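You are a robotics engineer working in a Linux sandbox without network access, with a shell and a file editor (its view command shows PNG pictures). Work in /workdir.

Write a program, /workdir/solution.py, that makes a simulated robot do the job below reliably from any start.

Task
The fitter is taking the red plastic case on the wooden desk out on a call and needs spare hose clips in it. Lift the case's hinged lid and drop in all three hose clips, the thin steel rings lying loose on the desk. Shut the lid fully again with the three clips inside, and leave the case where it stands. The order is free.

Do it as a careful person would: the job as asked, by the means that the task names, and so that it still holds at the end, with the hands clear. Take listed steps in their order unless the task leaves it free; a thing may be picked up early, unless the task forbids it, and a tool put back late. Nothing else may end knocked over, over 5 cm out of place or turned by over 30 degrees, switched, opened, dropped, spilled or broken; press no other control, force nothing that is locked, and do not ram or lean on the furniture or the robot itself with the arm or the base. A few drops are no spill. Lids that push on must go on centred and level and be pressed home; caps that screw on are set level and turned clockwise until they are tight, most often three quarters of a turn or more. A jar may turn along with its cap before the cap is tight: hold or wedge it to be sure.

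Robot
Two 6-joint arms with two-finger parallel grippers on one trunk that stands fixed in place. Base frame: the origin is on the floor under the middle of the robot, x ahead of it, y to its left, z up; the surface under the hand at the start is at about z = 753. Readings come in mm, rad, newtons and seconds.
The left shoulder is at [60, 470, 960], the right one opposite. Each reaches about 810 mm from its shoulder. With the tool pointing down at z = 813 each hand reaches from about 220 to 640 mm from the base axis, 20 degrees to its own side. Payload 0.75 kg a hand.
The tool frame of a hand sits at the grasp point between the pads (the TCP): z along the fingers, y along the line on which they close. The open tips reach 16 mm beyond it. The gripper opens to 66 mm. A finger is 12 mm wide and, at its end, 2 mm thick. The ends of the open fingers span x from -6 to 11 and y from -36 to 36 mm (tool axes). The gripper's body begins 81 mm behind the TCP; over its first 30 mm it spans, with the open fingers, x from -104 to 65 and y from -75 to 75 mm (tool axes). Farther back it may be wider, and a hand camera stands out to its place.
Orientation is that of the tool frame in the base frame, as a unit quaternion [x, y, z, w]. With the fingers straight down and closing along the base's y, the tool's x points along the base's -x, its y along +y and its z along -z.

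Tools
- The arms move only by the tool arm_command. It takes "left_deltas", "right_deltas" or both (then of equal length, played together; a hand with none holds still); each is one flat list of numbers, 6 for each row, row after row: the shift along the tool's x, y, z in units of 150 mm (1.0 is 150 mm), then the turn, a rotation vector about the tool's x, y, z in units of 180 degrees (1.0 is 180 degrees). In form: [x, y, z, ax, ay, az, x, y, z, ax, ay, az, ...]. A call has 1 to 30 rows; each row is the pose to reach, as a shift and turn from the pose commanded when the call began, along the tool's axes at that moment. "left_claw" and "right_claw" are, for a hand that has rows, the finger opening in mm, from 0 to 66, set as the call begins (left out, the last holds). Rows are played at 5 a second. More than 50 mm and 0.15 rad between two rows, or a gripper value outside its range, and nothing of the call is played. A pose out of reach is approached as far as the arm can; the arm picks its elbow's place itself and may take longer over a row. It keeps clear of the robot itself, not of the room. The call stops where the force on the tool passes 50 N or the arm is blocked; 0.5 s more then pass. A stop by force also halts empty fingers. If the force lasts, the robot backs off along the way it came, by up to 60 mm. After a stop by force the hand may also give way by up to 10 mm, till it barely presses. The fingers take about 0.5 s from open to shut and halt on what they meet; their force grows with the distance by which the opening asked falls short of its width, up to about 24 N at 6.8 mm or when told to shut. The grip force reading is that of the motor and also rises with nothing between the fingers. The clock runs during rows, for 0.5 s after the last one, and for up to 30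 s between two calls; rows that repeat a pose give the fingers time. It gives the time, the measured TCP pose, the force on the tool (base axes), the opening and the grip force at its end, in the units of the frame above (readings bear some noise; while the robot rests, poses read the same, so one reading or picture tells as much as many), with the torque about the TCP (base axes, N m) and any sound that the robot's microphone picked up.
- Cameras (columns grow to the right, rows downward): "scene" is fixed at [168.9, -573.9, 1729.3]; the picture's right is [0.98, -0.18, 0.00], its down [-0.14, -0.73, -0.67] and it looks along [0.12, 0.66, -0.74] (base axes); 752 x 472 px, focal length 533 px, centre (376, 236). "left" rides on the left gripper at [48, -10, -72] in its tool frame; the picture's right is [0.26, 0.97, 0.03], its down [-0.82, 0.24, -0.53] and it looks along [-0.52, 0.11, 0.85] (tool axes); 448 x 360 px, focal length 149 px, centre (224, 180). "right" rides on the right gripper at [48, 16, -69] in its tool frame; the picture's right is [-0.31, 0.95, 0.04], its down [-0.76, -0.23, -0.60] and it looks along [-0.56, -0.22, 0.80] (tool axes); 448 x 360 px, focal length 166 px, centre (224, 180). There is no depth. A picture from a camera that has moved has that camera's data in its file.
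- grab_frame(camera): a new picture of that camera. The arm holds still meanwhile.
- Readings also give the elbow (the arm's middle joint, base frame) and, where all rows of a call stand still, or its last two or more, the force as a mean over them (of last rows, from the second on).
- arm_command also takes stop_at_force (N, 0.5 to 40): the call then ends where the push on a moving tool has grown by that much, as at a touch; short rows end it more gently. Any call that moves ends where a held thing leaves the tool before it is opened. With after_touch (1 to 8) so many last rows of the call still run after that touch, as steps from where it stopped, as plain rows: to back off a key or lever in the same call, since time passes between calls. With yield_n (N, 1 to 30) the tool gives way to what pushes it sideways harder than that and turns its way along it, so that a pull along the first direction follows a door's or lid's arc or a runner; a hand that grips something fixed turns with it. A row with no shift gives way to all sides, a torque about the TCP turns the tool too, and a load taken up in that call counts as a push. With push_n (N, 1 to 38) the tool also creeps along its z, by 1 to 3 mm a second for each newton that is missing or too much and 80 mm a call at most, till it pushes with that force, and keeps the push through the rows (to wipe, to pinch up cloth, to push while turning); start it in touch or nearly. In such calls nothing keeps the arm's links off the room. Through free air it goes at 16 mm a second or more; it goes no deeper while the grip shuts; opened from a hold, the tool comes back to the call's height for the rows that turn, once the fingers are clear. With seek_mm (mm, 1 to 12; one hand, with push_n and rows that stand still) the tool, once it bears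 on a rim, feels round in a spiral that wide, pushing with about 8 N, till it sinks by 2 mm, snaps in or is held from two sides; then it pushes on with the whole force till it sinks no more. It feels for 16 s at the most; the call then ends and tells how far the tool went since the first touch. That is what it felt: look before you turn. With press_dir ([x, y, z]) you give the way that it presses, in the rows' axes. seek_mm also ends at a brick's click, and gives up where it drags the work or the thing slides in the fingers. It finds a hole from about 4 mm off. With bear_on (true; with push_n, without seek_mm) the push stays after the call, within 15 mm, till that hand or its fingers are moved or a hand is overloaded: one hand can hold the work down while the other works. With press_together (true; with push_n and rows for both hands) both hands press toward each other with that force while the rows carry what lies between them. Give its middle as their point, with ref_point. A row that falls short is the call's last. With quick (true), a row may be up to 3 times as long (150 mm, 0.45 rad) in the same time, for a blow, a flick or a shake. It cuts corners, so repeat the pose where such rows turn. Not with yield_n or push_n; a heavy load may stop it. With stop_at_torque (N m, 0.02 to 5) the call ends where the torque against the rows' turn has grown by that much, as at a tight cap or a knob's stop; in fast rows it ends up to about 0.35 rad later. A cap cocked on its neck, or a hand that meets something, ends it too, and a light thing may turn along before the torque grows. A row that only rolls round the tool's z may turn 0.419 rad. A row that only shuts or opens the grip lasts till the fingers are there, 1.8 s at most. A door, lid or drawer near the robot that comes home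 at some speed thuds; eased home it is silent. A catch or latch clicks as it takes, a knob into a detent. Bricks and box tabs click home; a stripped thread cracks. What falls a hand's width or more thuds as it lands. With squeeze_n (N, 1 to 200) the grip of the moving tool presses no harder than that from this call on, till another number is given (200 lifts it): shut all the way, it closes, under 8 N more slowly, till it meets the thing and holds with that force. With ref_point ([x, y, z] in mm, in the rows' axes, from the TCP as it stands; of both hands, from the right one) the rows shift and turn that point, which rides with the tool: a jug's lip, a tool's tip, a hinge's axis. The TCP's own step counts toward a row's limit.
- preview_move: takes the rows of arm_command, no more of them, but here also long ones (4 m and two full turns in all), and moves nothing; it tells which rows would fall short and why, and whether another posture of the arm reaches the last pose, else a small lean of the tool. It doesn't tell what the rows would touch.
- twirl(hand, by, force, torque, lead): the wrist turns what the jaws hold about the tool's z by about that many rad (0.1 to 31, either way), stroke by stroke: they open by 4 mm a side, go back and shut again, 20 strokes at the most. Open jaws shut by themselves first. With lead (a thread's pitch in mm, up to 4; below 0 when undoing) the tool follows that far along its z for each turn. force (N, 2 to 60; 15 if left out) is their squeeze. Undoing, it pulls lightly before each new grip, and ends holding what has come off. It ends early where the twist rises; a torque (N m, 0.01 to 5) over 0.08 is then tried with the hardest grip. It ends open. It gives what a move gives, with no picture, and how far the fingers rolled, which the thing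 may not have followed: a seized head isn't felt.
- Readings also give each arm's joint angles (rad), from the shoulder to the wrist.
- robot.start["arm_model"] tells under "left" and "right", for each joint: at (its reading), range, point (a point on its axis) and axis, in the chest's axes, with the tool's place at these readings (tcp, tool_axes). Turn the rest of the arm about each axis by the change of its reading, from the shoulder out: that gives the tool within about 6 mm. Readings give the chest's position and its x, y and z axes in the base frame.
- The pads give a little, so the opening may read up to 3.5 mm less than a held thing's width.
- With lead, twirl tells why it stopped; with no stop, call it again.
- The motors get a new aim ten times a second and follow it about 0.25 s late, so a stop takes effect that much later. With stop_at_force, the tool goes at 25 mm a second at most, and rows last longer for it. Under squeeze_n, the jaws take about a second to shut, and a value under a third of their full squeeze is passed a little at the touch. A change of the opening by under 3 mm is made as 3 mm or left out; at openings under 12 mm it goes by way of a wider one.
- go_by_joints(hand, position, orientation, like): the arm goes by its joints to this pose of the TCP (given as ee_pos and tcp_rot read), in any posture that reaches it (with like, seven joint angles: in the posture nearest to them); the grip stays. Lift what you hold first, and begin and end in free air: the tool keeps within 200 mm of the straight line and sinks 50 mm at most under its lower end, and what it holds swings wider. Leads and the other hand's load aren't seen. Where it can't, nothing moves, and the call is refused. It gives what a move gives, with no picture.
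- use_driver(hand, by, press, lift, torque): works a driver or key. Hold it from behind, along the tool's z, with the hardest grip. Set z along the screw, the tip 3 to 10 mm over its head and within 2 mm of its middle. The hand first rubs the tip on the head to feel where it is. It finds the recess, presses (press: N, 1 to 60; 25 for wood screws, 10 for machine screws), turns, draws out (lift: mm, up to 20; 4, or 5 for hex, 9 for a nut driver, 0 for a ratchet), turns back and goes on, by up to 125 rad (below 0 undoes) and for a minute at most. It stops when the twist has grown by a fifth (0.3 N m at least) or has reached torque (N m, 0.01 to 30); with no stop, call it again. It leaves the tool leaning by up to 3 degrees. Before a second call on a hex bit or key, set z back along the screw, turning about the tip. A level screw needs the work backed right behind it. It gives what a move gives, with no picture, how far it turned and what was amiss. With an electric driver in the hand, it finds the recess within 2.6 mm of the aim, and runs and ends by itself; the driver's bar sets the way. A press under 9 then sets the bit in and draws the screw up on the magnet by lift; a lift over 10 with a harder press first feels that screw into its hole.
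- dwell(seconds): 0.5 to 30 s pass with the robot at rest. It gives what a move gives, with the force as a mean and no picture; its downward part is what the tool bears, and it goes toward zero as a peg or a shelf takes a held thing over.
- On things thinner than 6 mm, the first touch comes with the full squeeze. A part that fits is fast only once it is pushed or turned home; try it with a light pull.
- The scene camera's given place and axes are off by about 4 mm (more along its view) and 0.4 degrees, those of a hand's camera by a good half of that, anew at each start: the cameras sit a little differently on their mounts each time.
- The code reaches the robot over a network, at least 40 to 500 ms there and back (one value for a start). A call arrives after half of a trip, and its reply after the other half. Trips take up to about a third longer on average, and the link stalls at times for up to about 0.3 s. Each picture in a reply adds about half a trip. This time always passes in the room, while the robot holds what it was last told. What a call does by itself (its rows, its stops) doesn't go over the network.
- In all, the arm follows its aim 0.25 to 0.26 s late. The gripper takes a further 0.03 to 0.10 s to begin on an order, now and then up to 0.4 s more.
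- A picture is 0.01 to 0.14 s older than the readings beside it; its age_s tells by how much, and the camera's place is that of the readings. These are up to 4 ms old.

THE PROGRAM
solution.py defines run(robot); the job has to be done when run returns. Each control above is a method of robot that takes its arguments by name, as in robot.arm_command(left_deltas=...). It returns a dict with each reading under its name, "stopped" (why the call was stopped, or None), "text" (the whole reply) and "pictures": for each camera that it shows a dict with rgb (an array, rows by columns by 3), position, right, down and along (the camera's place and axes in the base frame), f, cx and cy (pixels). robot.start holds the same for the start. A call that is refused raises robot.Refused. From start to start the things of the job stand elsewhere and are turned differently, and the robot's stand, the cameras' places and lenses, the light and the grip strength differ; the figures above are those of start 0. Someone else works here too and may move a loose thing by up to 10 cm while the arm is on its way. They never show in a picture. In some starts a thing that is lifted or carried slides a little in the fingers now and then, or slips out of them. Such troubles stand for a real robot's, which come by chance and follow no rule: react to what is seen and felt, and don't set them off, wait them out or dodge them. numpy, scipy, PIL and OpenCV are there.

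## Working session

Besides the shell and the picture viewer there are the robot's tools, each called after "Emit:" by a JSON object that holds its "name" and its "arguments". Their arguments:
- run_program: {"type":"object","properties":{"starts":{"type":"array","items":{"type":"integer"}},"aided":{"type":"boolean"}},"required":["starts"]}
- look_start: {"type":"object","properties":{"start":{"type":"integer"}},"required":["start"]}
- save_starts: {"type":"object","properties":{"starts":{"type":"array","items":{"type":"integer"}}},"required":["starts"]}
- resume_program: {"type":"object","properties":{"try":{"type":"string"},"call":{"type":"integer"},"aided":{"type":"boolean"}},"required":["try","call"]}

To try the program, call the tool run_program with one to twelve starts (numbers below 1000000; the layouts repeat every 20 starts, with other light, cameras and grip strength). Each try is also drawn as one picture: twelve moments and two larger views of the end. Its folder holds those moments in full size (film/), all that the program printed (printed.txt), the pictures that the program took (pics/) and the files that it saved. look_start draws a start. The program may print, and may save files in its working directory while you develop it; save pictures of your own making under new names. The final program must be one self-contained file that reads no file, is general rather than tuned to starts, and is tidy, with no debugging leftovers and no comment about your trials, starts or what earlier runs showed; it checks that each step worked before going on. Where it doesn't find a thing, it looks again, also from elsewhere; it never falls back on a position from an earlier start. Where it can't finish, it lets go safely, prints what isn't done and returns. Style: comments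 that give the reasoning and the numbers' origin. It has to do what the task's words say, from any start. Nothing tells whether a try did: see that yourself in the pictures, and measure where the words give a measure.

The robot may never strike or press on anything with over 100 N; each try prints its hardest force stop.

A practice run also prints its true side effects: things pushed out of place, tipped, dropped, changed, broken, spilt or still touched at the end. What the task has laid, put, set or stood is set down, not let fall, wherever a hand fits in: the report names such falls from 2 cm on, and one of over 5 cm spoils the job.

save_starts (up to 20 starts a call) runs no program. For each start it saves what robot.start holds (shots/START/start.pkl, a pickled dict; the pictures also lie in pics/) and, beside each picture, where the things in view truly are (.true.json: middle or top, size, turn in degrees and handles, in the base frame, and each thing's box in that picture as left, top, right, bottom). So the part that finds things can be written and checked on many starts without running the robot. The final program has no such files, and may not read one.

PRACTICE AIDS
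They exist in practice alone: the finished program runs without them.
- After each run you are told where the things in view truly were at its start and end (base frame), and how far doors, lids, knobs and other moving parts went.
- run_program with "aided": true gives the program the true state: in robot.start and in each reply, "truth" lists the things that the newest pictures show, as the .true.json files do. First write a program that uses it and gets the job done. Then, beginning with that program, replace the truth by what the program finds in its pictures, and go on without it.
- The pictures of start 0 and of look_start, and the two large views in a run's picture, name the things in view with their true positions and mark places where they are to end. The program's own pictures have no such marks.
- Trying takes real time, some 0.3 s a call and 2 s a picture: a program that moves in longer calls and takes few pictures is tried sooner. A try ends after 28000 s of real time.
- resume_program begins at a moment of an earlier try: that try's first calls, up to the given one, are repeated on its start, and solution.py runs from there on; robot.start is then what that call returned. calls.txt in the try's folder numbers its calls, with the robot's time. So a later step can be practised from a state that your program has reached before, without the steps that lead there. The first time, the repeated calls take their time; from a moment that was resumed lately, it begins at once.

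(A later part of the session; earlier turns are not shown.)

View /workdir/dev/sheet0.png

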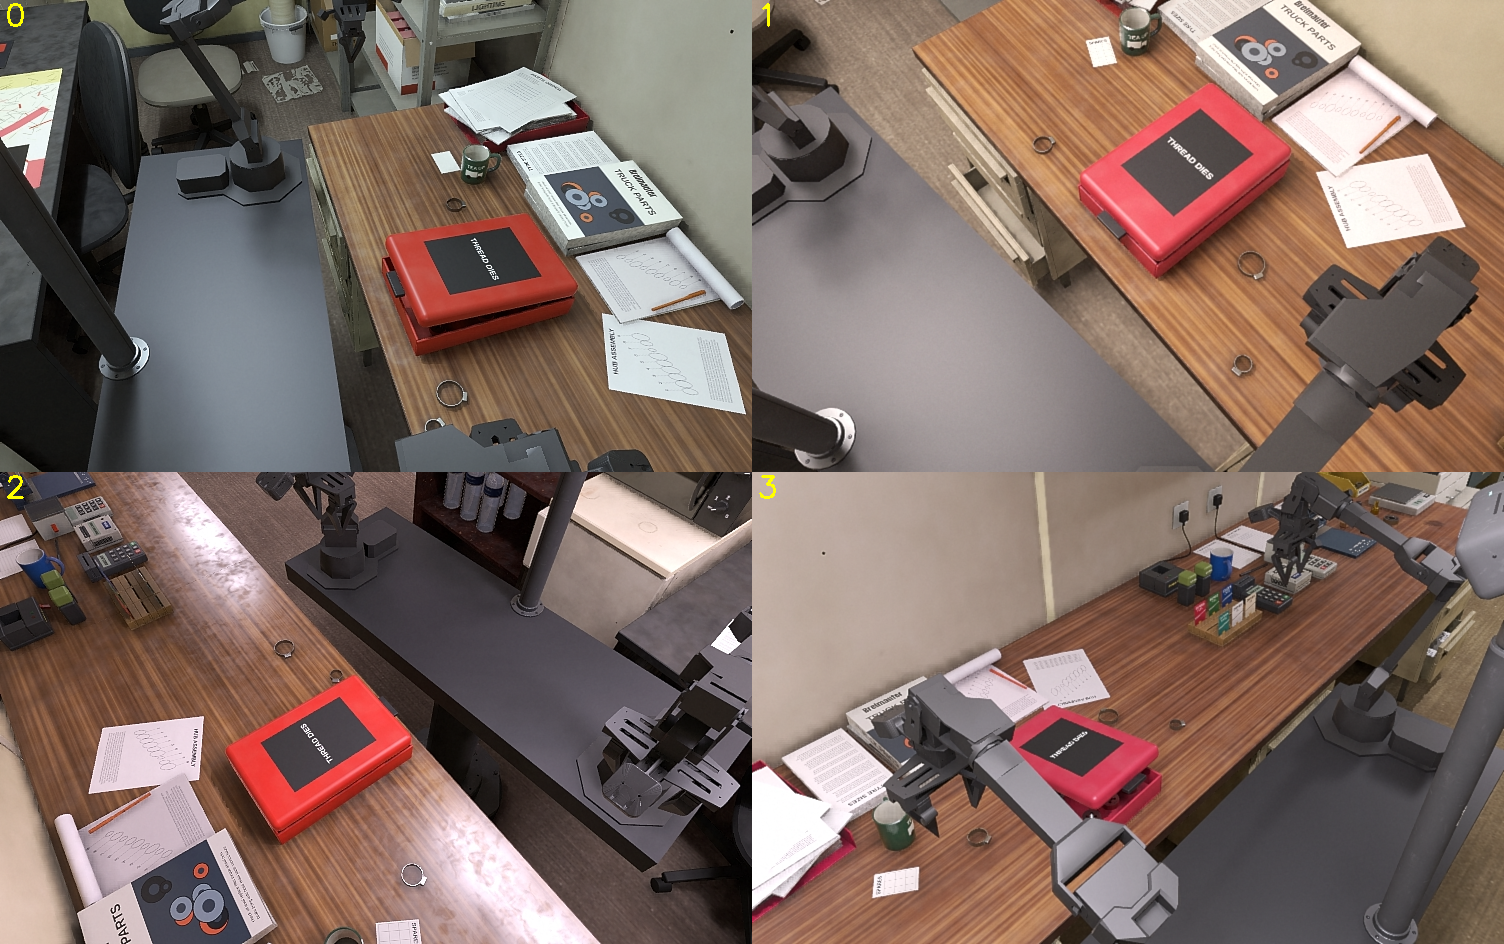

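View /workdir/dev/sheet4.png

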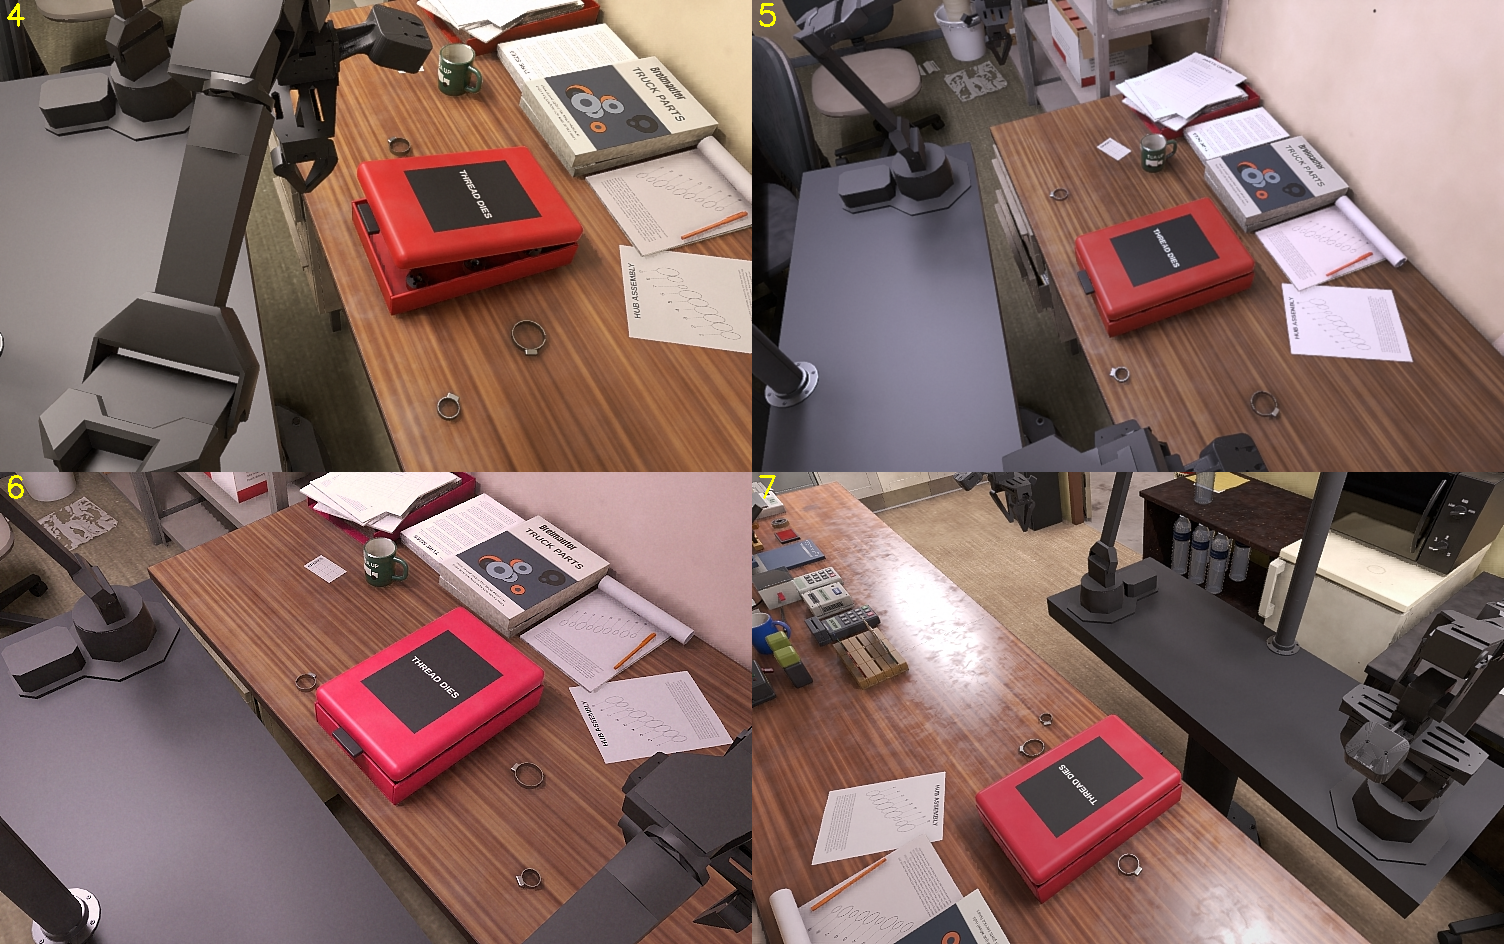

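View /workdir/dev/sheet8.png

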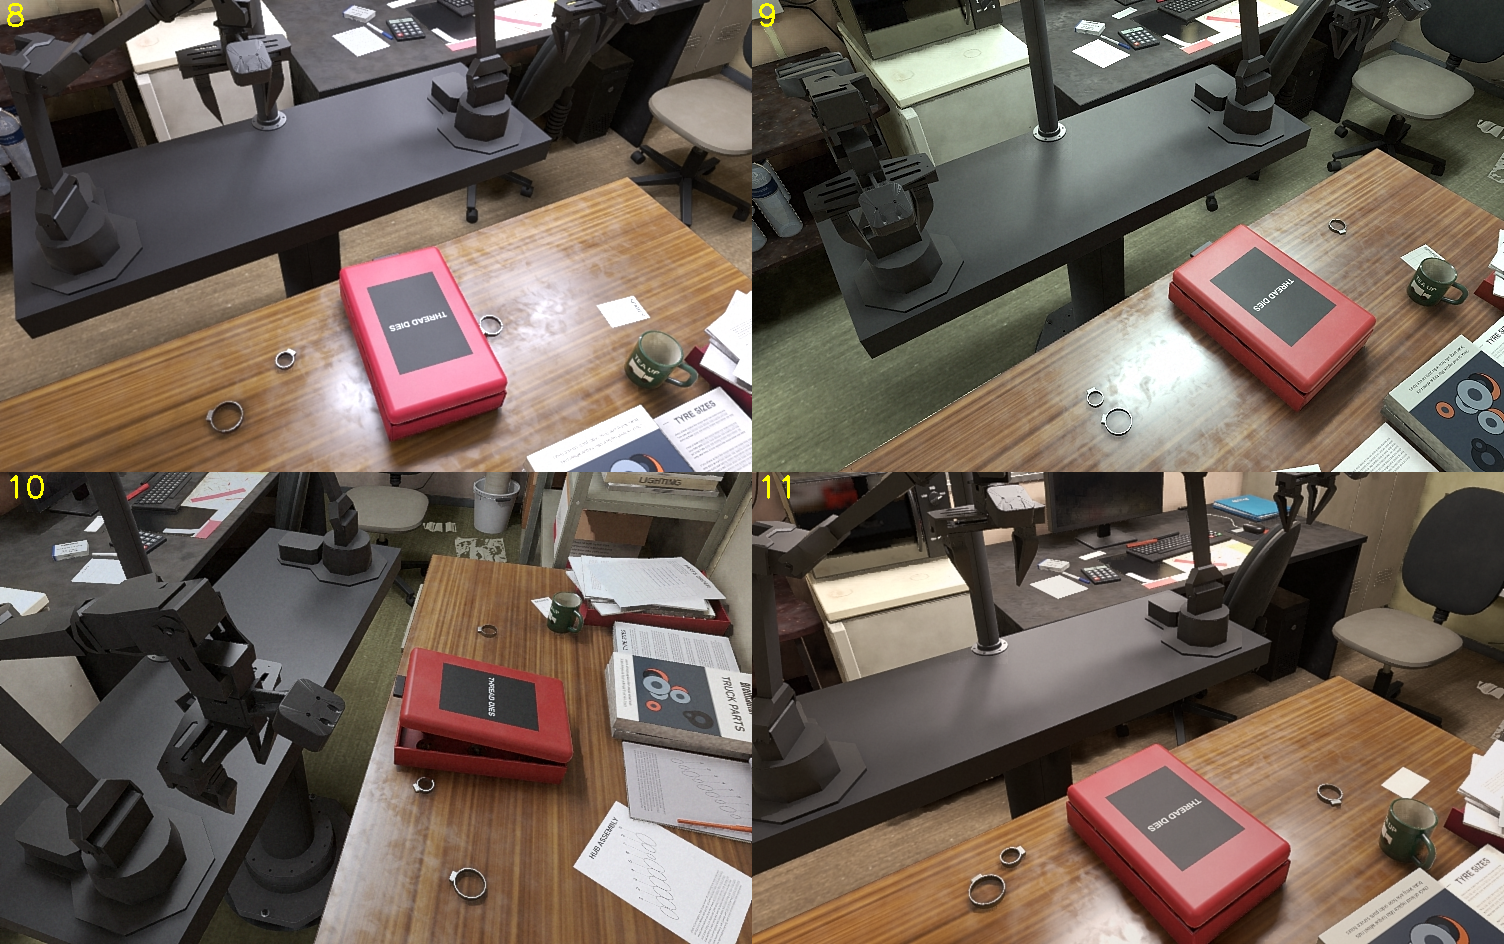

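View /workdir/dev/sheet12.png

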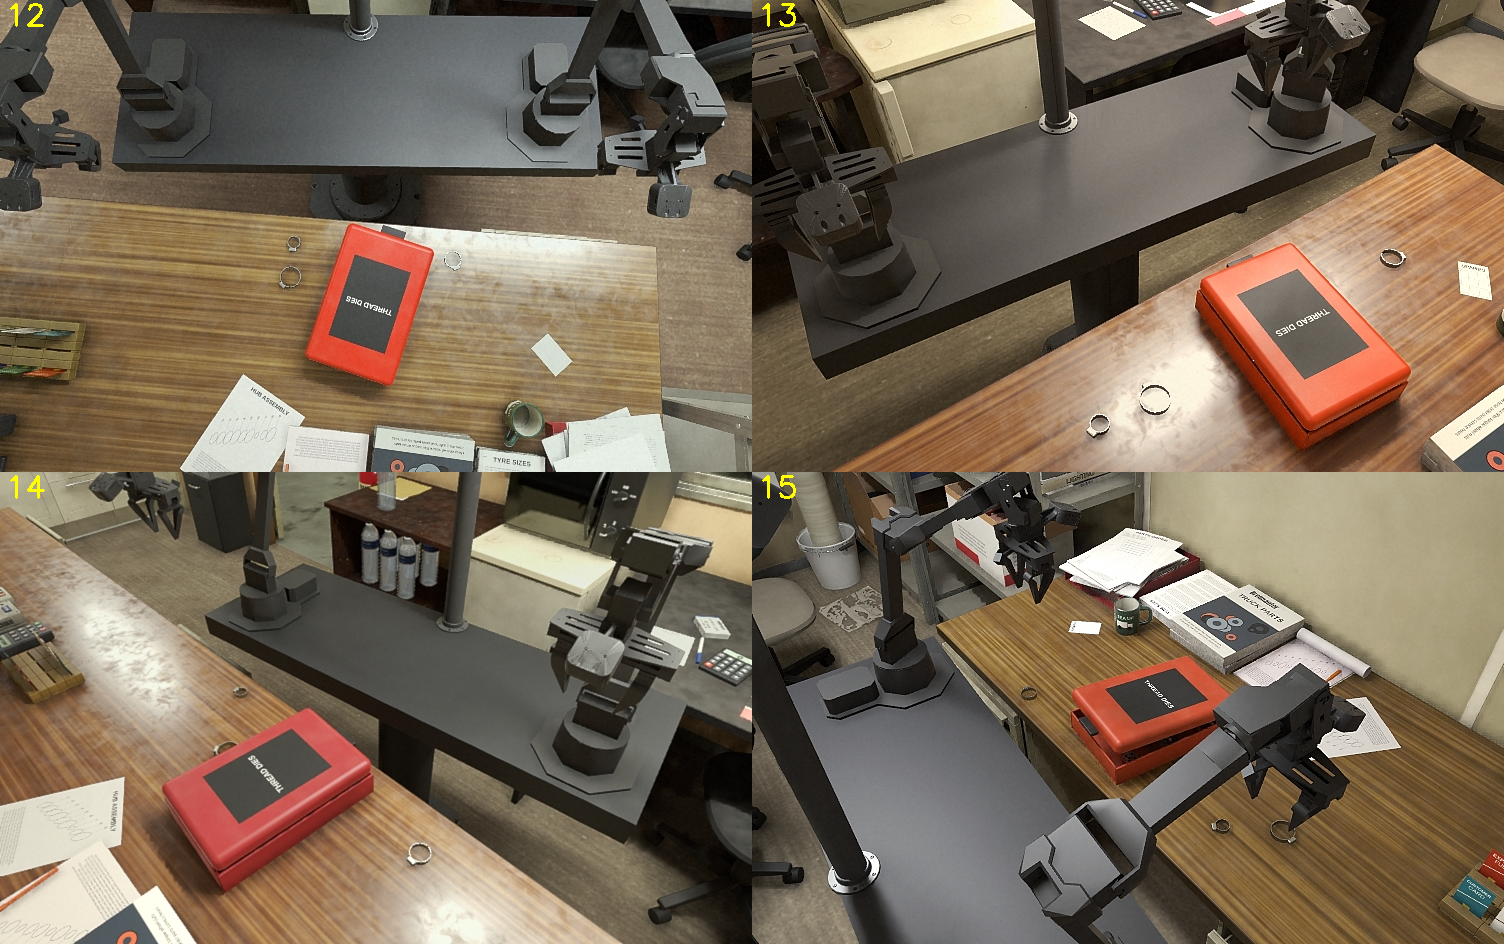

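View /workdir/dev/sheet16.png

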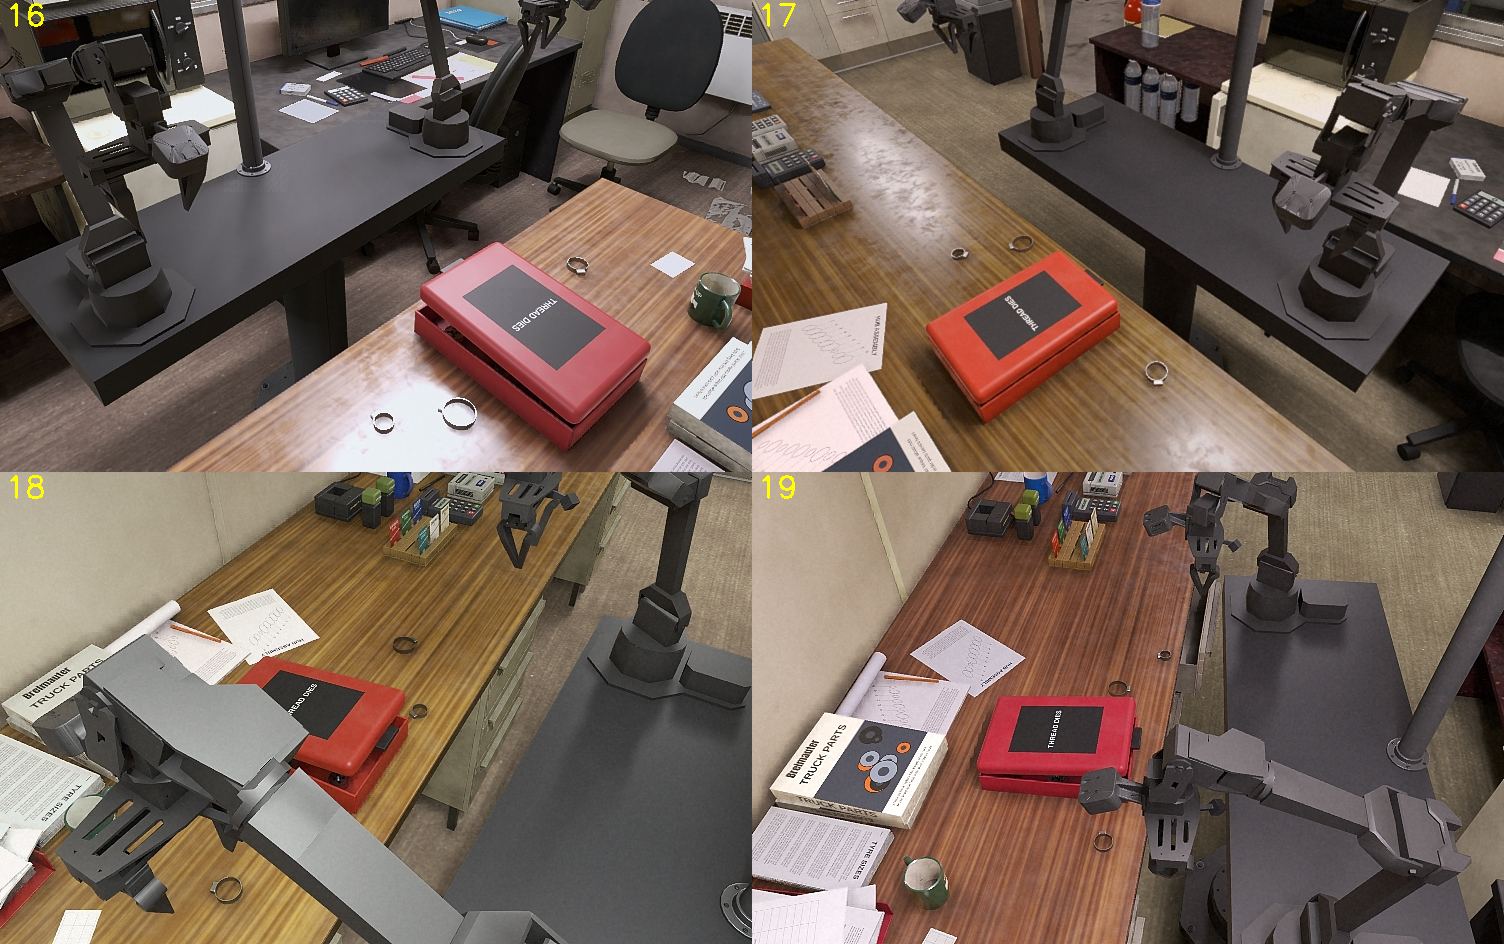

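```bash
cd /workdir; cat > dev/zoom.py <<'E'
import pickle, json, numpy as np, cv2
def proj(p,X):
    d=np.asarray(X,float)-p['position']
    return np.array([p['cx']+p['f']*(d@p['right'])/(d@p['along']),p['cy']+p['f']*(d@p['down'])/(d@p['along'])])
ims=[]
for s,c in [(1,'scene'),(4,'scene'),(6,'scene'),(10,'scene'),(4,'left'),(4,'right')]:
    d=pickle.load(open(f'shots/{s}/start.pkl','rb')); p=d['pictures'][c]
    t=json.load(open(f'shots/{s}/pics/000_scene.true.json'))['things'][0]
    u=proj(p,t['handles'][0]); 
    im=cv2.getRectSubPix(p['rgb'],(160,140),(float(u[0])+20,float(u[1])))
    im=cv2.resize(im,None,fx=3,fy=3,interpolation=cv2.INTER_CUBIC)
    cv2.circle(im,(240-60,210),3,(0,255,0),1)
    ims.append(im)
    print(s,d['left_ee_pos'],d['left_tcp_rot'],d['right_ee_pos'],d['right_tcp_rot'])
cv2.imwrite('dev/z.png',np.vstack([np.hstack(ims[:3]),np.hstack(ims[3:])])[...,::-1])
for s in range(20):
    d=pickle.load(open(f'shots/{s}/start.pkl','rb'))
    print(s,d['left_ee_pos'],d['left_tcp_rot'],d['right_ee_pos'],d['right_tcp_rot'],d['chest position'])
E
python3 dev/zoom.py
```

```text
1 [300.2, 470.0, 1157.8] [0.0, 1.0, 0.001, -0.002] [300.1, -469.3, 1157.1] [-0.003, 1.0, 0.001, -0.004]
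4 [293.9, 197.8, 1202.1] [0.001, 1.0, 0.003, -0.003] [272.8, -100.7, 1176.5] [0.0, 1.0, -0.006, -0.003]
6 [300.0, 469.9, 1157.9] [-0.001, 1.0, 0.001, -0.003] [300.2, -470.3, 1157.5] [0.001, 1.0, -0.002, -0.004]
10 [299.9, 469.9, 1157.3] [0.0, 1.0, 0.001, -0.004] [300.3, -469.5, 1157.8] [-0.001, 1.0, 0.001, -0.004]
4 [293.9, 197.8, 1202.1] [0.001, 1.0, 0.003, -0.003] [272.8, -100.7, 1176.5] [0.0, 1.0, -0.006, -0.003]
4 [293.9, 197.8, 1202.1] [0.001, 1.0, 0.003, -0.003] [272.8, -100.7, 1176.5] [0.0, 1.0, -0.006, -0.003]
0 [300.1, 469.6, 1157.7] [-0.001, 1.0, 0.001, -0.003] [300.2, -470.4, 1158.2] [-0.001, 1.0, -0.001, -0.003] [-0.1, 0.1, 960.0]
1 [300.2, 470.0, 1157.8] [0.0, 1.0, 0.001, -0.002] [300.1, -469.3, 1157.1] [-0.003, 1.0, 0.001, -0.004] [-0.1, 0.0, 960.0]
2 [300.2, 469.7, 1157.1] [0.0, 1.0, 0.001, -0.005] [286.1, -209.2, 1218.8] [0.0, 1.0, -0.004, -0.003] [0.1, -0.1, 959.9]
3 [300.0, 470.0, 1158.0] [-0.001, 1.0, 0.001, -0.004] [300.3, -469.8, 1157.6] [0.001, 1.0, 0.0, -0.004] [-0.1, 0.1, 960.1]
4 [293.9, 197.8, 1202.1] [0.001, 1.0, 0.003, -0.003] [272.8, -100.7, 1176.5] [0.0, 1.0, -0.006, -0.003] [0.3, -0.0, 960.0]
5 [300.2, 469.8, 1156.9] [-0.001, 1.0, 0.001, -0.005] [300.7, -470.0, 1157.5] [0.003, 1.0, 0.001, -0.003] [-0.0, 0.1, 959.9]
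6 [300.0, 469.9, 1157.9] [-0.001, 1.0, 0.001, -0.003] [300.2, -470.3, 1157.5] [0.001, 1.0, -0.002, -0.004] [-0.1, 0.0, 960.0]
7 [299.9, 469.8, 1157.6] [0.0, 1.0, 0.001, -0.004] [299.9, -470.4, 1157.4] [0.0, 1.0, -0.001, -0.003] [-0.0, 0.1, 960.1]
8 [300.4, 469.6, 1157.8] [-0.001, 1.0, 0.0, -0.003] [253.9, -141.1, 1185.3] [-0.001, 1.0, -0.004, -0.003] [0.2, 0.1, 959.9]
9 [300.2, 470.4, 1157.7] [0.0, 1.0, -0.001, -0.003] [300.4, -470.0, 1158.1] [0.002, 1.0, 0.0, -0.002] [0.1, 0.0, 960.0]
10 [299.9, 469.9, 1157.3] [0.0, 1.0, 0.001, -0.004] [300.3, -469.5, 1157.8] [-0.001, 1.0, 0.001, -0.004] [-0.1, -0.1, 960.1]
11 [300.8, 469.9, 1187.7] [-0.001, 1.0, 0.001, -0.004] [256.2, -137.4, 1191.8] [-0.001, 1.0, -0.003, -0.003] [-0.1, 0.1, 959.9]
12 [300.0, 469.7, 1157.8] [-0.001, 1.0, 0.0, -0.003] [300.2, -470.1, 1157.2] [-0.001, 1.0, 0.001, -0.005] [0.2, -0.1, 960.1]
13 [306.5, 179.4, 1180.6] [0.0, 1.0, 0.004, -0.003] [300.3, -469.8, 1157.8] [0.001, 1.0, 0.001, -0.003] [0.1, -0.2, 960.1]
14 [300.5, 470.3, 1157.8] [0.001, 1.0, -0.001, -0.003] [300.5, -470.1, 1157.4] [0.002, 1.0, 0.001, -0.004] [0.0, -0.0, 959.9]
15 [253.8, 141.8, 1197.1] [0.0, 1.0, 0.005, -0.003] [300.2, -470.5, 1157.3] [0.002, 1.0, 0.0, -0.004] [0.1, 0.0, 959.9]
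16 [300.2, 470.5, 1158.1] [0.0, 1.0, 0.0, -0.004] [300.5, -469.5, 1157.7] [-0.001, 1.0, 0.001, -0.004] [-0.0, -0.1, 960.0]
17 [300.0, 470.3, 1157.6] [0.001, 1.0, -0.001, -0.004] [299.9, -470.1, 1157.4] [0.002, 1.0, 0.0, -0.005] [-0.0, 0.0, 960.1]
18 [300.7, 470.1, 1197.0] [-0.001, 1.0, 0.001, -0.003] [252.3, -143.8, 1198.3] [0.0, 1.0, -0.006, -0.004] [0.1, -0.0, 960.1]
19 [300.7, 469.6, 1183.4] [-0.001, 1.0, 0.001, -0.003] [266.5, -116.0, 1186.4] [-0.001, 1.0, -0.005, -0.003] [0.2, 0.0, 959.9]
```

View /workdir/dev/z.png

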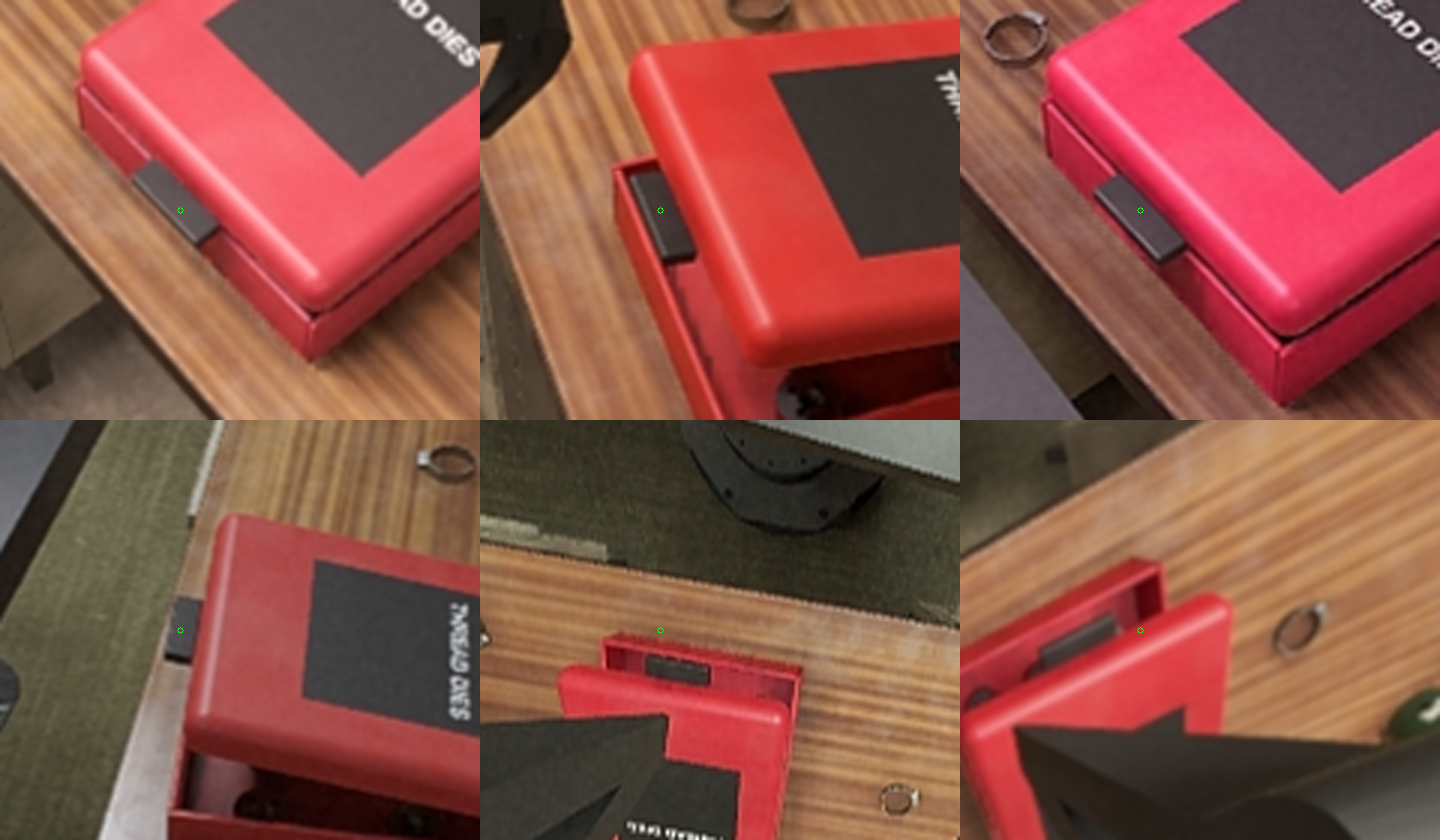

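```bash
cd /workdir; cat > dev/base.py <<'E'
import numpy as np, cv2, pickle, json, time
from scipy.spatial.transform import Rotation as Rot
np.set_printoptions(precision=2, suppress=True, linewidth=160)
UP=np.array([0,0,1.])
def unit(v): v=np.asarray(v,float); return v/np.linalg.norm(v)
def frame(z,y):
    z=unit(z); y=unit(np.asarray(y,float)-z*np.dot(y,z)); return np.column_stack([np.cross(y,z),y,z])
class Arm:
    def __init__(s,bot,name): s.bot=bot; s.name=name
    @property
    def p(s): return np.array(s.bot.last[s.name+'_ee_pos'],float)
    @property
    def R(s): return Rot.from_quat(s.bot.last[s.name+'_tcp_rot']).as_matrix()
    @property
    def F(s): return np.array(s.bot.last[s.name+'_wrist_force'],float)
    def rows(s,poses,step=40,turn=0.12):
        p0,R0=s.p,s.R; out=[]; pa,Ra=p0,R0
        for pb,Rb in poses:
            pb=np.asarray(pb,float)
            w=Rot.from_matrix(Ra.T@Rb).as_rotvec()
            n=max(1,int(np.ceil(max(np.linalg.norm(pb-pa)/step,np.linalg.norm(w)/turn))))
            for i in range(1,n+1):
                out.append((pa+(pb-pa)*i/n,Ra@Rot.from_rotvec(w*i/n).as_matrix()))
            pa,Ra=pb,Rb
        return out
    def go(s,poses,claw=None,step=40,turn=0.12,tag='',**kw):
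        rows=s.rows(poses,step,turn); p0,R0=s.p,s.R
        while rows:
            part,rows=rows[:30],rows[30:]
            d=[]
            for p,R in part: d+=list(R0.T@(p-p0)/150)+list(Rot.from_matrix(R0.T@R).as_rotvec()/np.pi)
            a={s.name+'_deltas':[float(x) for x in d]}
            if claw is not None: a[s.name+'_claw']=float(claw)
            r=s.bot.call('arm_command',**a,**kw)
            p0,R0=part[-1]
            if r['stopped']: break
        print(tag,s.name,'t',r['time'],'p',s.p,'err',s.p-poses[-1][0],'rot',np.degrees(Rot.from_matrix(s.R@poses[-1][1].T).as_rotvec()),'F',s.F,'open',r[s.name+'_opening'],r['stopped'], [l for l in r['text'].split('\n') if 'sound' in l])
        return r
class Bot:
    def __init__(s,robot):
        s.robot=robot; s.last=dict(robot.start); s.left=Arm(s,'left'); s.right=Arm(s,'right'); s.log=[]
    def call(s,name,**kw):
        r=getattr(s.robot,name)(**kw); s.last.update(r); s.log.append((name,kw,r)); return r
    def pic(s,cam):
        return s.call('grab_frame',camera=cam)['pictures'][cam]
    def save(s): pickle.dump((s.robot.start,s.log),open('log.pkl','wb'))
def lid_of(truth):
    th=truth['things'] if isinstance(truth,dict) else truth
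    return [t for t in th if 'lid' in t['name']][0]
def clips_of(truth):
    th=truth['things'] if isinstance(truth,dict) else truth
    return [t for t in th if 'clip' in t['name']]
E
cat > dev/e1.py <<'E'
def run(robot):
    b=Bot(robot); L=b.left
    lid=lid_of(robot.start['truth']); print(robot.start['truth'])
    H=np.array(lid['handles'][0]); ax=unit(lid['axis']); fw=np.cross(ax,UP)
    try:
        t=np.radians(45); z=fw*np.sin(t)-UP*np.cos(t)
        R=frame(z,ax)
        r=L.go([(H-z*60+UP*150,R)],tag='a'); print(r['text']); print(r.keys(), r['pictures'].keys())
        r=L.go([(H-z*60+UP*150,R)],tag='a2')
        p=b.pic('left'); print(b.log[-1][2].keys(), b.log[-1][2]['text'])
        b.pic('scene')
        L.go([(H-z*70,R)],tag='b'); L.go([(H-z*70,R)],tag='b2',claw=0)
        b.pic('left'); b.pic('scene')
        print(L.go([(H-z*70+UP*100,R)],tag='c')['text'])
    finally: b.save()
E
cat dev/base.py dev/e1.py > solution.py
```

```text
(no output)
```

Emit:
{"name": "run_program", "arguments": {"starts": [1], "aided": true}}

```text
start 1: the program ran to its end; ended at 9 s after 9 calls; force stops 0; side effects: none; picture: runs/003_start1/film.png
truly, at the start (base frame, mm): tool case lid middle [557.0, -49.0, 827.0], turned to -0.0 degrees (shut 0.0, open 60.0); hose clip middle [356.0, -373.0, 752.0], turned -177.0 degrees; hose clip middle [426.0, 232.0, 752.0], turned -13.0 degrees; hose clip middle [519.0, -263.0, 752.0], turned -112.0 degrees
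truly, at the end (base frame, mm): tool case lid middle [557.0, -49.0, 827.0], turned to -0.0 degrees (shut 0.0, open 60.0); hose clip middle [356.0, -373.0, 752.0], turned -177.0 degrees; hose clip middle [426.0, 232.0, 752.0], turned -13.0 degrees; hose clip middle [519.0, -263.0, 752.0], turned -112.0 degrees; threading die middle [439.0, -111.0, 759.0], turned -97.0 degrees; red tool case middle [558.0, -49.0, 776.0], turned -94.0 degrees
truly, parts that move: tool case lid turns from 0 (shut) to 60 (open) degrees: -0 at the start, -0 to -0 on the way, -0 at the end
 1003.9]
left_tcp_rot: [0.036, 0.924, -0.007, 0.381]
left_wrist_force: [-3.8, 20.3, -3.0]
left_moment: [-0.3, 0.11, -0.31]
left_opening: 66.0
left_gripper_force: 0.0
left_joint angles: [1.328, 0.559, 0.0, 1.138, -0.78, 1.274, 1.424]
left_elbow: [109.9, 267.0, 1183.0]
right_ee_pos: [300.1, -469.3, 1157.1]
right_tcp_rot: [-0.003, 1.0, 0.001, -0.004]
right_wrist_force: [-2.1, -0.4, -1.3]
right_moment: [-0.01, 0.11, 0.0]
right_opening: 66.0
right_gripper_force: 0.0
right_joint angles: [0.002, -0.335, 0.0, 1.588, 0.002, 1.901, -0.005]
right_elbow: [17.1, -470.0, 1262.8]
left joints allow a turn about the tool's z of: [4.363, -1.571]
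chest position: [-0.1, 0.0, 960.0]
chest axes: [[1.0, 0.0, 0.0], [0.0, 1.0, 0.0], [0.0, 0.0, 1.0]]
dict_keys(['stopped', 'text', 'time', 'left_ee_pos', 'left_tcp_rot', 'left_wrist_force', 'left_moment', 'left_opening', 'left_gripper_force', 'left_joint angles', 'left_elbow', 'right_ee_pos', 'right_tcp_rot', 'right_wrist_force', 'right_moment', 'right_opening', 'right_gripper_force', 'right_joint angles', 'right_elbow', "left joints allow a turn about the tool's z of", 'chest position', 'chest axes', 'truth', 'pictures']) dict_keys([])
a2 left t 4.2 p [ 323.3  -33.5 1006.7] err [-0.38 -1.46 -1.73] rot [ 0.39 -0.09  0.07] F [-6.1 17.5 -3.3] open 66.0 None []
dict_keys(['stopped', 'text', 'taken', 'truth', 'pictures']) taken
b left t 6.0 p [322.1 -31.8 872.6] err [ 5.48 -0.26  7.1 ] rot [-0.76 -0.26  0.72] F [ 0.5 -2.4  5. ] open 66.0 None []
b2 left t 7.3 p [317.6 -32.1 864.7] err [ 0.98 -0.56 -0.8 ] rot [-0.25 -0.17 -0.19] F [0.1 0.2 5.4] open 0.0 None []
c left t 8.8 p [316.3 -29.1 936.6] err [ -0.32   2.44 -28.9 ] rot [ 2.74  0.66 -0.46] F [ 0.9 -0.5 -9. ] open 0.0 None []
time: 8.8
left_ee_pos: [316.3, -29.1, 936.6]
left_tcp_rot: [0.045, 0.925, 0.007, 0.376]
left_wrist_force: [0.9, -0.5, -9.0]
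left_moment: [-0.31, -0.06, -0.29]
left_opening: 0.0
left_gripper_force: 16.8
left_joint angles: [1.339, 0.618, 0.0, 1.258, -0.819, 1.173, 1.538]
left_elbow: [110.9, 253.9, 1169.9]
right_ee_pos: [300.1, -469.3, 1157.1]
right_tcp_rot: [-0.003, 1.0, 0.001, -0.004]
right_wrist_force: [-2.0, -1.0, -1.3]
right_moment: [-0.05, 0.1, -0.03]
right_opening: 66.0
right_gripper_force: 0.0
right_joint angles: [0.002, -0.335, 0.0, 1.588, 0.002, 1.901, -0.005]
right_elbow: [17.1, -470.0, 1262.8]
left joints allow a turn about the tool's z of: [4.538, -1.396]
chest position: [-0.1, 0.0, 960.0]
chest axes: [[1.0, 0.0, 0.0], [0.0, 1.0, 0.0], [0.0, 0.0, 1.0]]
```

```bash
cd /workdir; ls -R runs/003_start1 | head -60; head -c 1800 runs/003_start1/printed.txt; cat runs/003_start1/calls.txt | cut -c1-250
cat > dev/mont.py <<'E'
import sys, cv2, numpy as np
out,cols,w=sys.argv[1],int(sys.argv[2]),int(sys.argv[3])
ims=[cv2.imread(f) for f in sys.argv[4:]]
ims=[cv2.resize(i,(w,int(i.shape[0]*w/i.shape[1])),interpolation=cv2.INTER_CUBIC if w>i.shape[1] else cv2.INTER_AREA) for i in ims]
for i,f in zip(ims,sys.argv[4:]): cv2.putText(i,f.split('/')[1][:14]+' '+f.split('/')[-1][:-4] if f.count('/')>1 else f,(3,14),0,0.45,(0,255,255),1)
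rows=[]
for k in range(0,len(ims),cols):
    r=ims[k:k+cols]; h=max(i.shape[0] for i in r)
    r=[np.pad(i,((0,h-i.shape[0]),(0,0),(0,0))) for i in r]
    r=np.hstack(r); rows.append(np.pad(r,((0,0),(0,cols*w-r.shape[1]),(0,0))))
cv2.imwrite(out,np.vstack(rows))
E
python3 dev/mont.py dev/m.png 2 700 $(ls runs/003_start1/pics/*.png | grep -v 000_)
```

```text
runs/003_start1:
calls.txt
film
film.png
log.pkl
pics
printed.txt
solution.py

runs/003_start1/film:
00_0s.png
01_0s.png
02_4s.png
03_4s.png
04_4s.png
05_4s.png
06_8s.png
07_8s.png
08_8s.png
09_8s.png
10_9s.png
11_9s.png

runs/003_start1/pics:
000_left.json
000_left.png
000_right.json
000_right.png
000_scene.json
000_scene.png
003_left.json
003_left.png
004_scene.json
004_scene.png
007_left.json
007_left.png
008_scene.json
008_scene.png
[{'name': 'tool case lid', 'centre': [557.0, -49.0, 827.0], 'handles': [[366.0, -35.0, 816.0]], 'moves': 'turns', 'axis': [0.07, 1.0, 0.0], 'pivot': [738.0, -62.0, 807.0], 'now': -0.0, 'shut_open': [0.0, 60.0]}, {'name': 'hose clip', 'centre': [356.0, -373.0, 752.0], 'size': [38.0, 31.0, 11.0], 'yaw': -177.0, 'tilt': 0, 'foot_top_z': [747.0, 758.0]}, {'name': 'hose clip', 'centre': [426.0, 232.0, 752.0], 'size': [48.0, 41.0, 11.0], 'yaw': -13.0, 'tilt': 0, 'foot_top_z': [747.0, 758.0]}, {'name': 'hose clip', 'centre': [519.0, -263.0, 752.0], 'size': [58.0, 51.0, 11.0], 'yaw': -112.0, 'tilt': 0, 'foot_top_z': [747.0, 758.0]}]
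a left t 3.4 p [ 322.1  -30.  1003.9] err [-1.58  2.04 -4.53] rot [ 0.84  0.15 -0.11] F [-3.8 20.3 -3. ] open 66.0 None []
time: 3.4
left_ee_pos: [322.1, -30.0, 1003.9]
left_tcp_rot: [0.036, 0.924, -0.007, 0.381]
left_wrist_force: [-3.8, 20.3, -3.0]
left_moment: [-0.3, 0.11, -0.31]
left_opening: 66.0
left_gripper_force: 0.0
left_joint angles: [1.328, 0.559, 0.0, 1.138, -0.78, 1.274, 1.424]
left_elbow: [109.9, 267.0, 1183.0]
right_ee_pos: [300.1, -469.3, 1157.1]
right_tcp_rot: [-0.003, 1.0, 0.001, -0.004]
right_wrist_force: [-2.1, -0.4, -1.3]
right_moment: [-0.01, 0.11, 0.0]
right_opening: 66.0
right_gripper_force: 0.0
right_joint angles: [0.002, -0.335, 0.0, 1.588, 0.002, 1.901, -0.005]
right_elbow: [17.1, -470.0, 1262.8]
left joints allow a turn about the tool's z of: [4.363, -1.571]
chest position: [-0.1, 0.0, 960.0]
chest axes: [[1.0, 0.0, 0.0], [0.0, 1.0, 0.0], [0.0, 0.0, 1.0]]
dict_keys(['stopped', 'text', 'time', 'left_ee_pos', 'left_tcp_rot', 'left_wrist_force', 'left_moment', 'left_opening', 'left_gripper_force', 'left_joint angles', 'left_elbow', 'right_ee_pos', 'right_tcp_rot', 'right_wrist_force', 'right_moment', 'right_opening', 'right_g1 3.4 s arm_command
2 4.2 s arm_command
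3 4.3 s grab_frame
4 4.5 s grab_frame
5 6.0 s arm_command
6 7.3 s arm_command
7 7.4 s grab_frame
8 7.5 s grab_frame
9 8.8 s arm_command
```

View /workdir/dev/m.png

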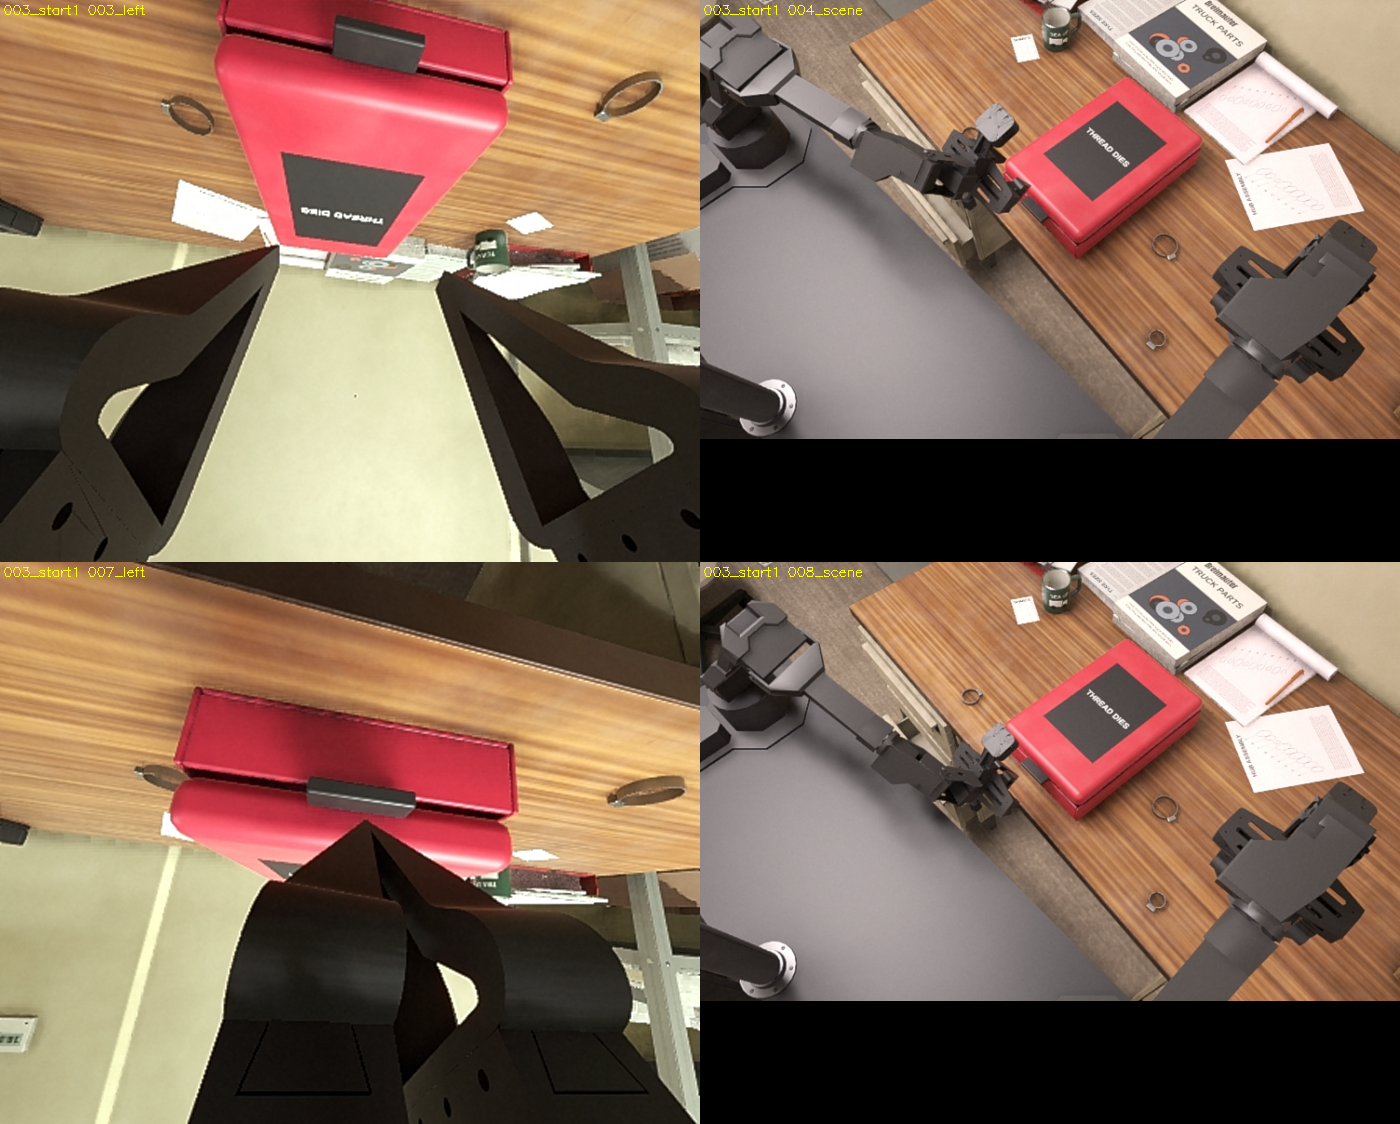

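```bash
cd /workdir; cat > dev/e2.py <<'E'
def run(robot):
    b=Bot(robot); rng=np.random.default_rng(1); rec=[]
    try:
      for A,sg in ((b.left,1),(b.right,-1)):
        pc,Rc=A.p,A.R
        def cmd(p,R,step=40,hold=0):
            nonlocal pc,Rc
            w=Rot.from_matrix(Rc.T@R).as_rotvec(); d=Rc.T@(p-pc)
            n=max(1,int(np.ceil(max(np.linalg.norm(d)/step,np.linalg.norm(w)/0.12))))
            rows=[]
            for i in list(range(1,n+1))+[n]*hold: rows+=list(d*i/n/150)+list(w*i/n/np.pi)
            r=b.call('arm_command',**{A.name+'_deltas':[float(x) for x in rows]})
            pc,Rc=p,R
            rec.append((A.name,'move',pc,Rc,A.p,A.R,r[A.name+'_joint angles'],A.F,r['stopped']))
        def dwell(t):
            r=b.call('dwell',seconds=t)
            rec.append((A.name,'dwell',pc,Rc,A.p,A.R,r[A.name+'_joint angles'],A.F,r['stopped']))
        for k in range(6):
            p=np.array([rng.uniform(330,520),sg*rng.uniform(150,400),rng.uniform(930,1000)])
            rad=unit([p[0]-60,p[1]-sg*470,0]); t=rng.uniform(0,0.5)
            R=frame(rad*np.sin(t)-UP*np.cos(t),Rot.from_rotvec(UP*rng.uniform(-.8,.8)).apply(np.cross(UP,rad)))
            cmd(p,R); dwell(1.0); dwell(2.0)
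            for dv in ([0,0,-40],[0,0,5],[0,0,5],[0,0,5],[0,0,5],[0,0,5],[0,0,20],[40,0,0],[-5,0,0],[-5,0,0],[-10,0,0],[-20,0,0],[0,40,0],[0,-5,0],[0,-5,0],[0,-10,0],[0,-20,0]):
                if k<2 or np.abs(dv).max()>=10: cmd(pc+np.array(dv),R)
            dwell(1.0)
        cmd(np.array([300,sg*470,1160.]),frame(-UP,[0,1,0]))
    finally:
        b.save(); pickle.dump(rec,open('rec.pkl','wb'))
E
cat dev/base.py dev/e2.py > solution.py
cat > dev/kin.py <<'E'
import numpy as np
from scipy.spatial.transform import Rotation as Rot
class Kin:
    def __init__(s,m,chest=(0,0,960.)):
        idx=[0,1,3,4,5,6]; s.idx=idx
        s.at=np.array(m['at'])[idx]; s.pt=np.array(m['point'])[idx]+chest; a=np.array(m['axis'])[idx]; s.ax=a/np.linalg.norm(a,axis=1)[:,None]
        s.tcp=np.array(m['tcp'])+chest; s.R0=Rot.from_matrix(np.array(m['tool_axes']).T).as_matrix(); s.rng=np.array(m['range'])[idx]
    def fk(s,q):
        R=np.eye(3); t=np.zeros(3); P=[];A=[]
        for i in range(6):
            P.append(R@s.pt[i]+t); A.append(R@s.ax[i])
            Ri=Rot.from_rotvec(s.ax[i]*(q[i]-s.at[i])).as_matrix()
            t=R@(s.pt[i]-Ri@s.pt[i])+t; R=R@Ri
        p=R@s.tcp+t; P=np.array(P);A=np.array(A)
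        return p,R@s.R0,np.vstack([np.cross(A,p-P).T,A.T])
    def ik(s,p,R,q):
        q=np.array(q,float)
        for _ in range(50):
            pp,RR,J=s.fk(q); e=np.r_[p-pp,Rot.from_matrix(R@RR.T).as_rotvec()]
            if np.abs(e[:3]).max()<1e-3 and np.abs(e[3:]).max()<1e-5: break
            d=np.linalg.solve(J,e); q+=d*min(1,0.3/np.abs(d).max())
        return q
E
```

```text
(no output)
```

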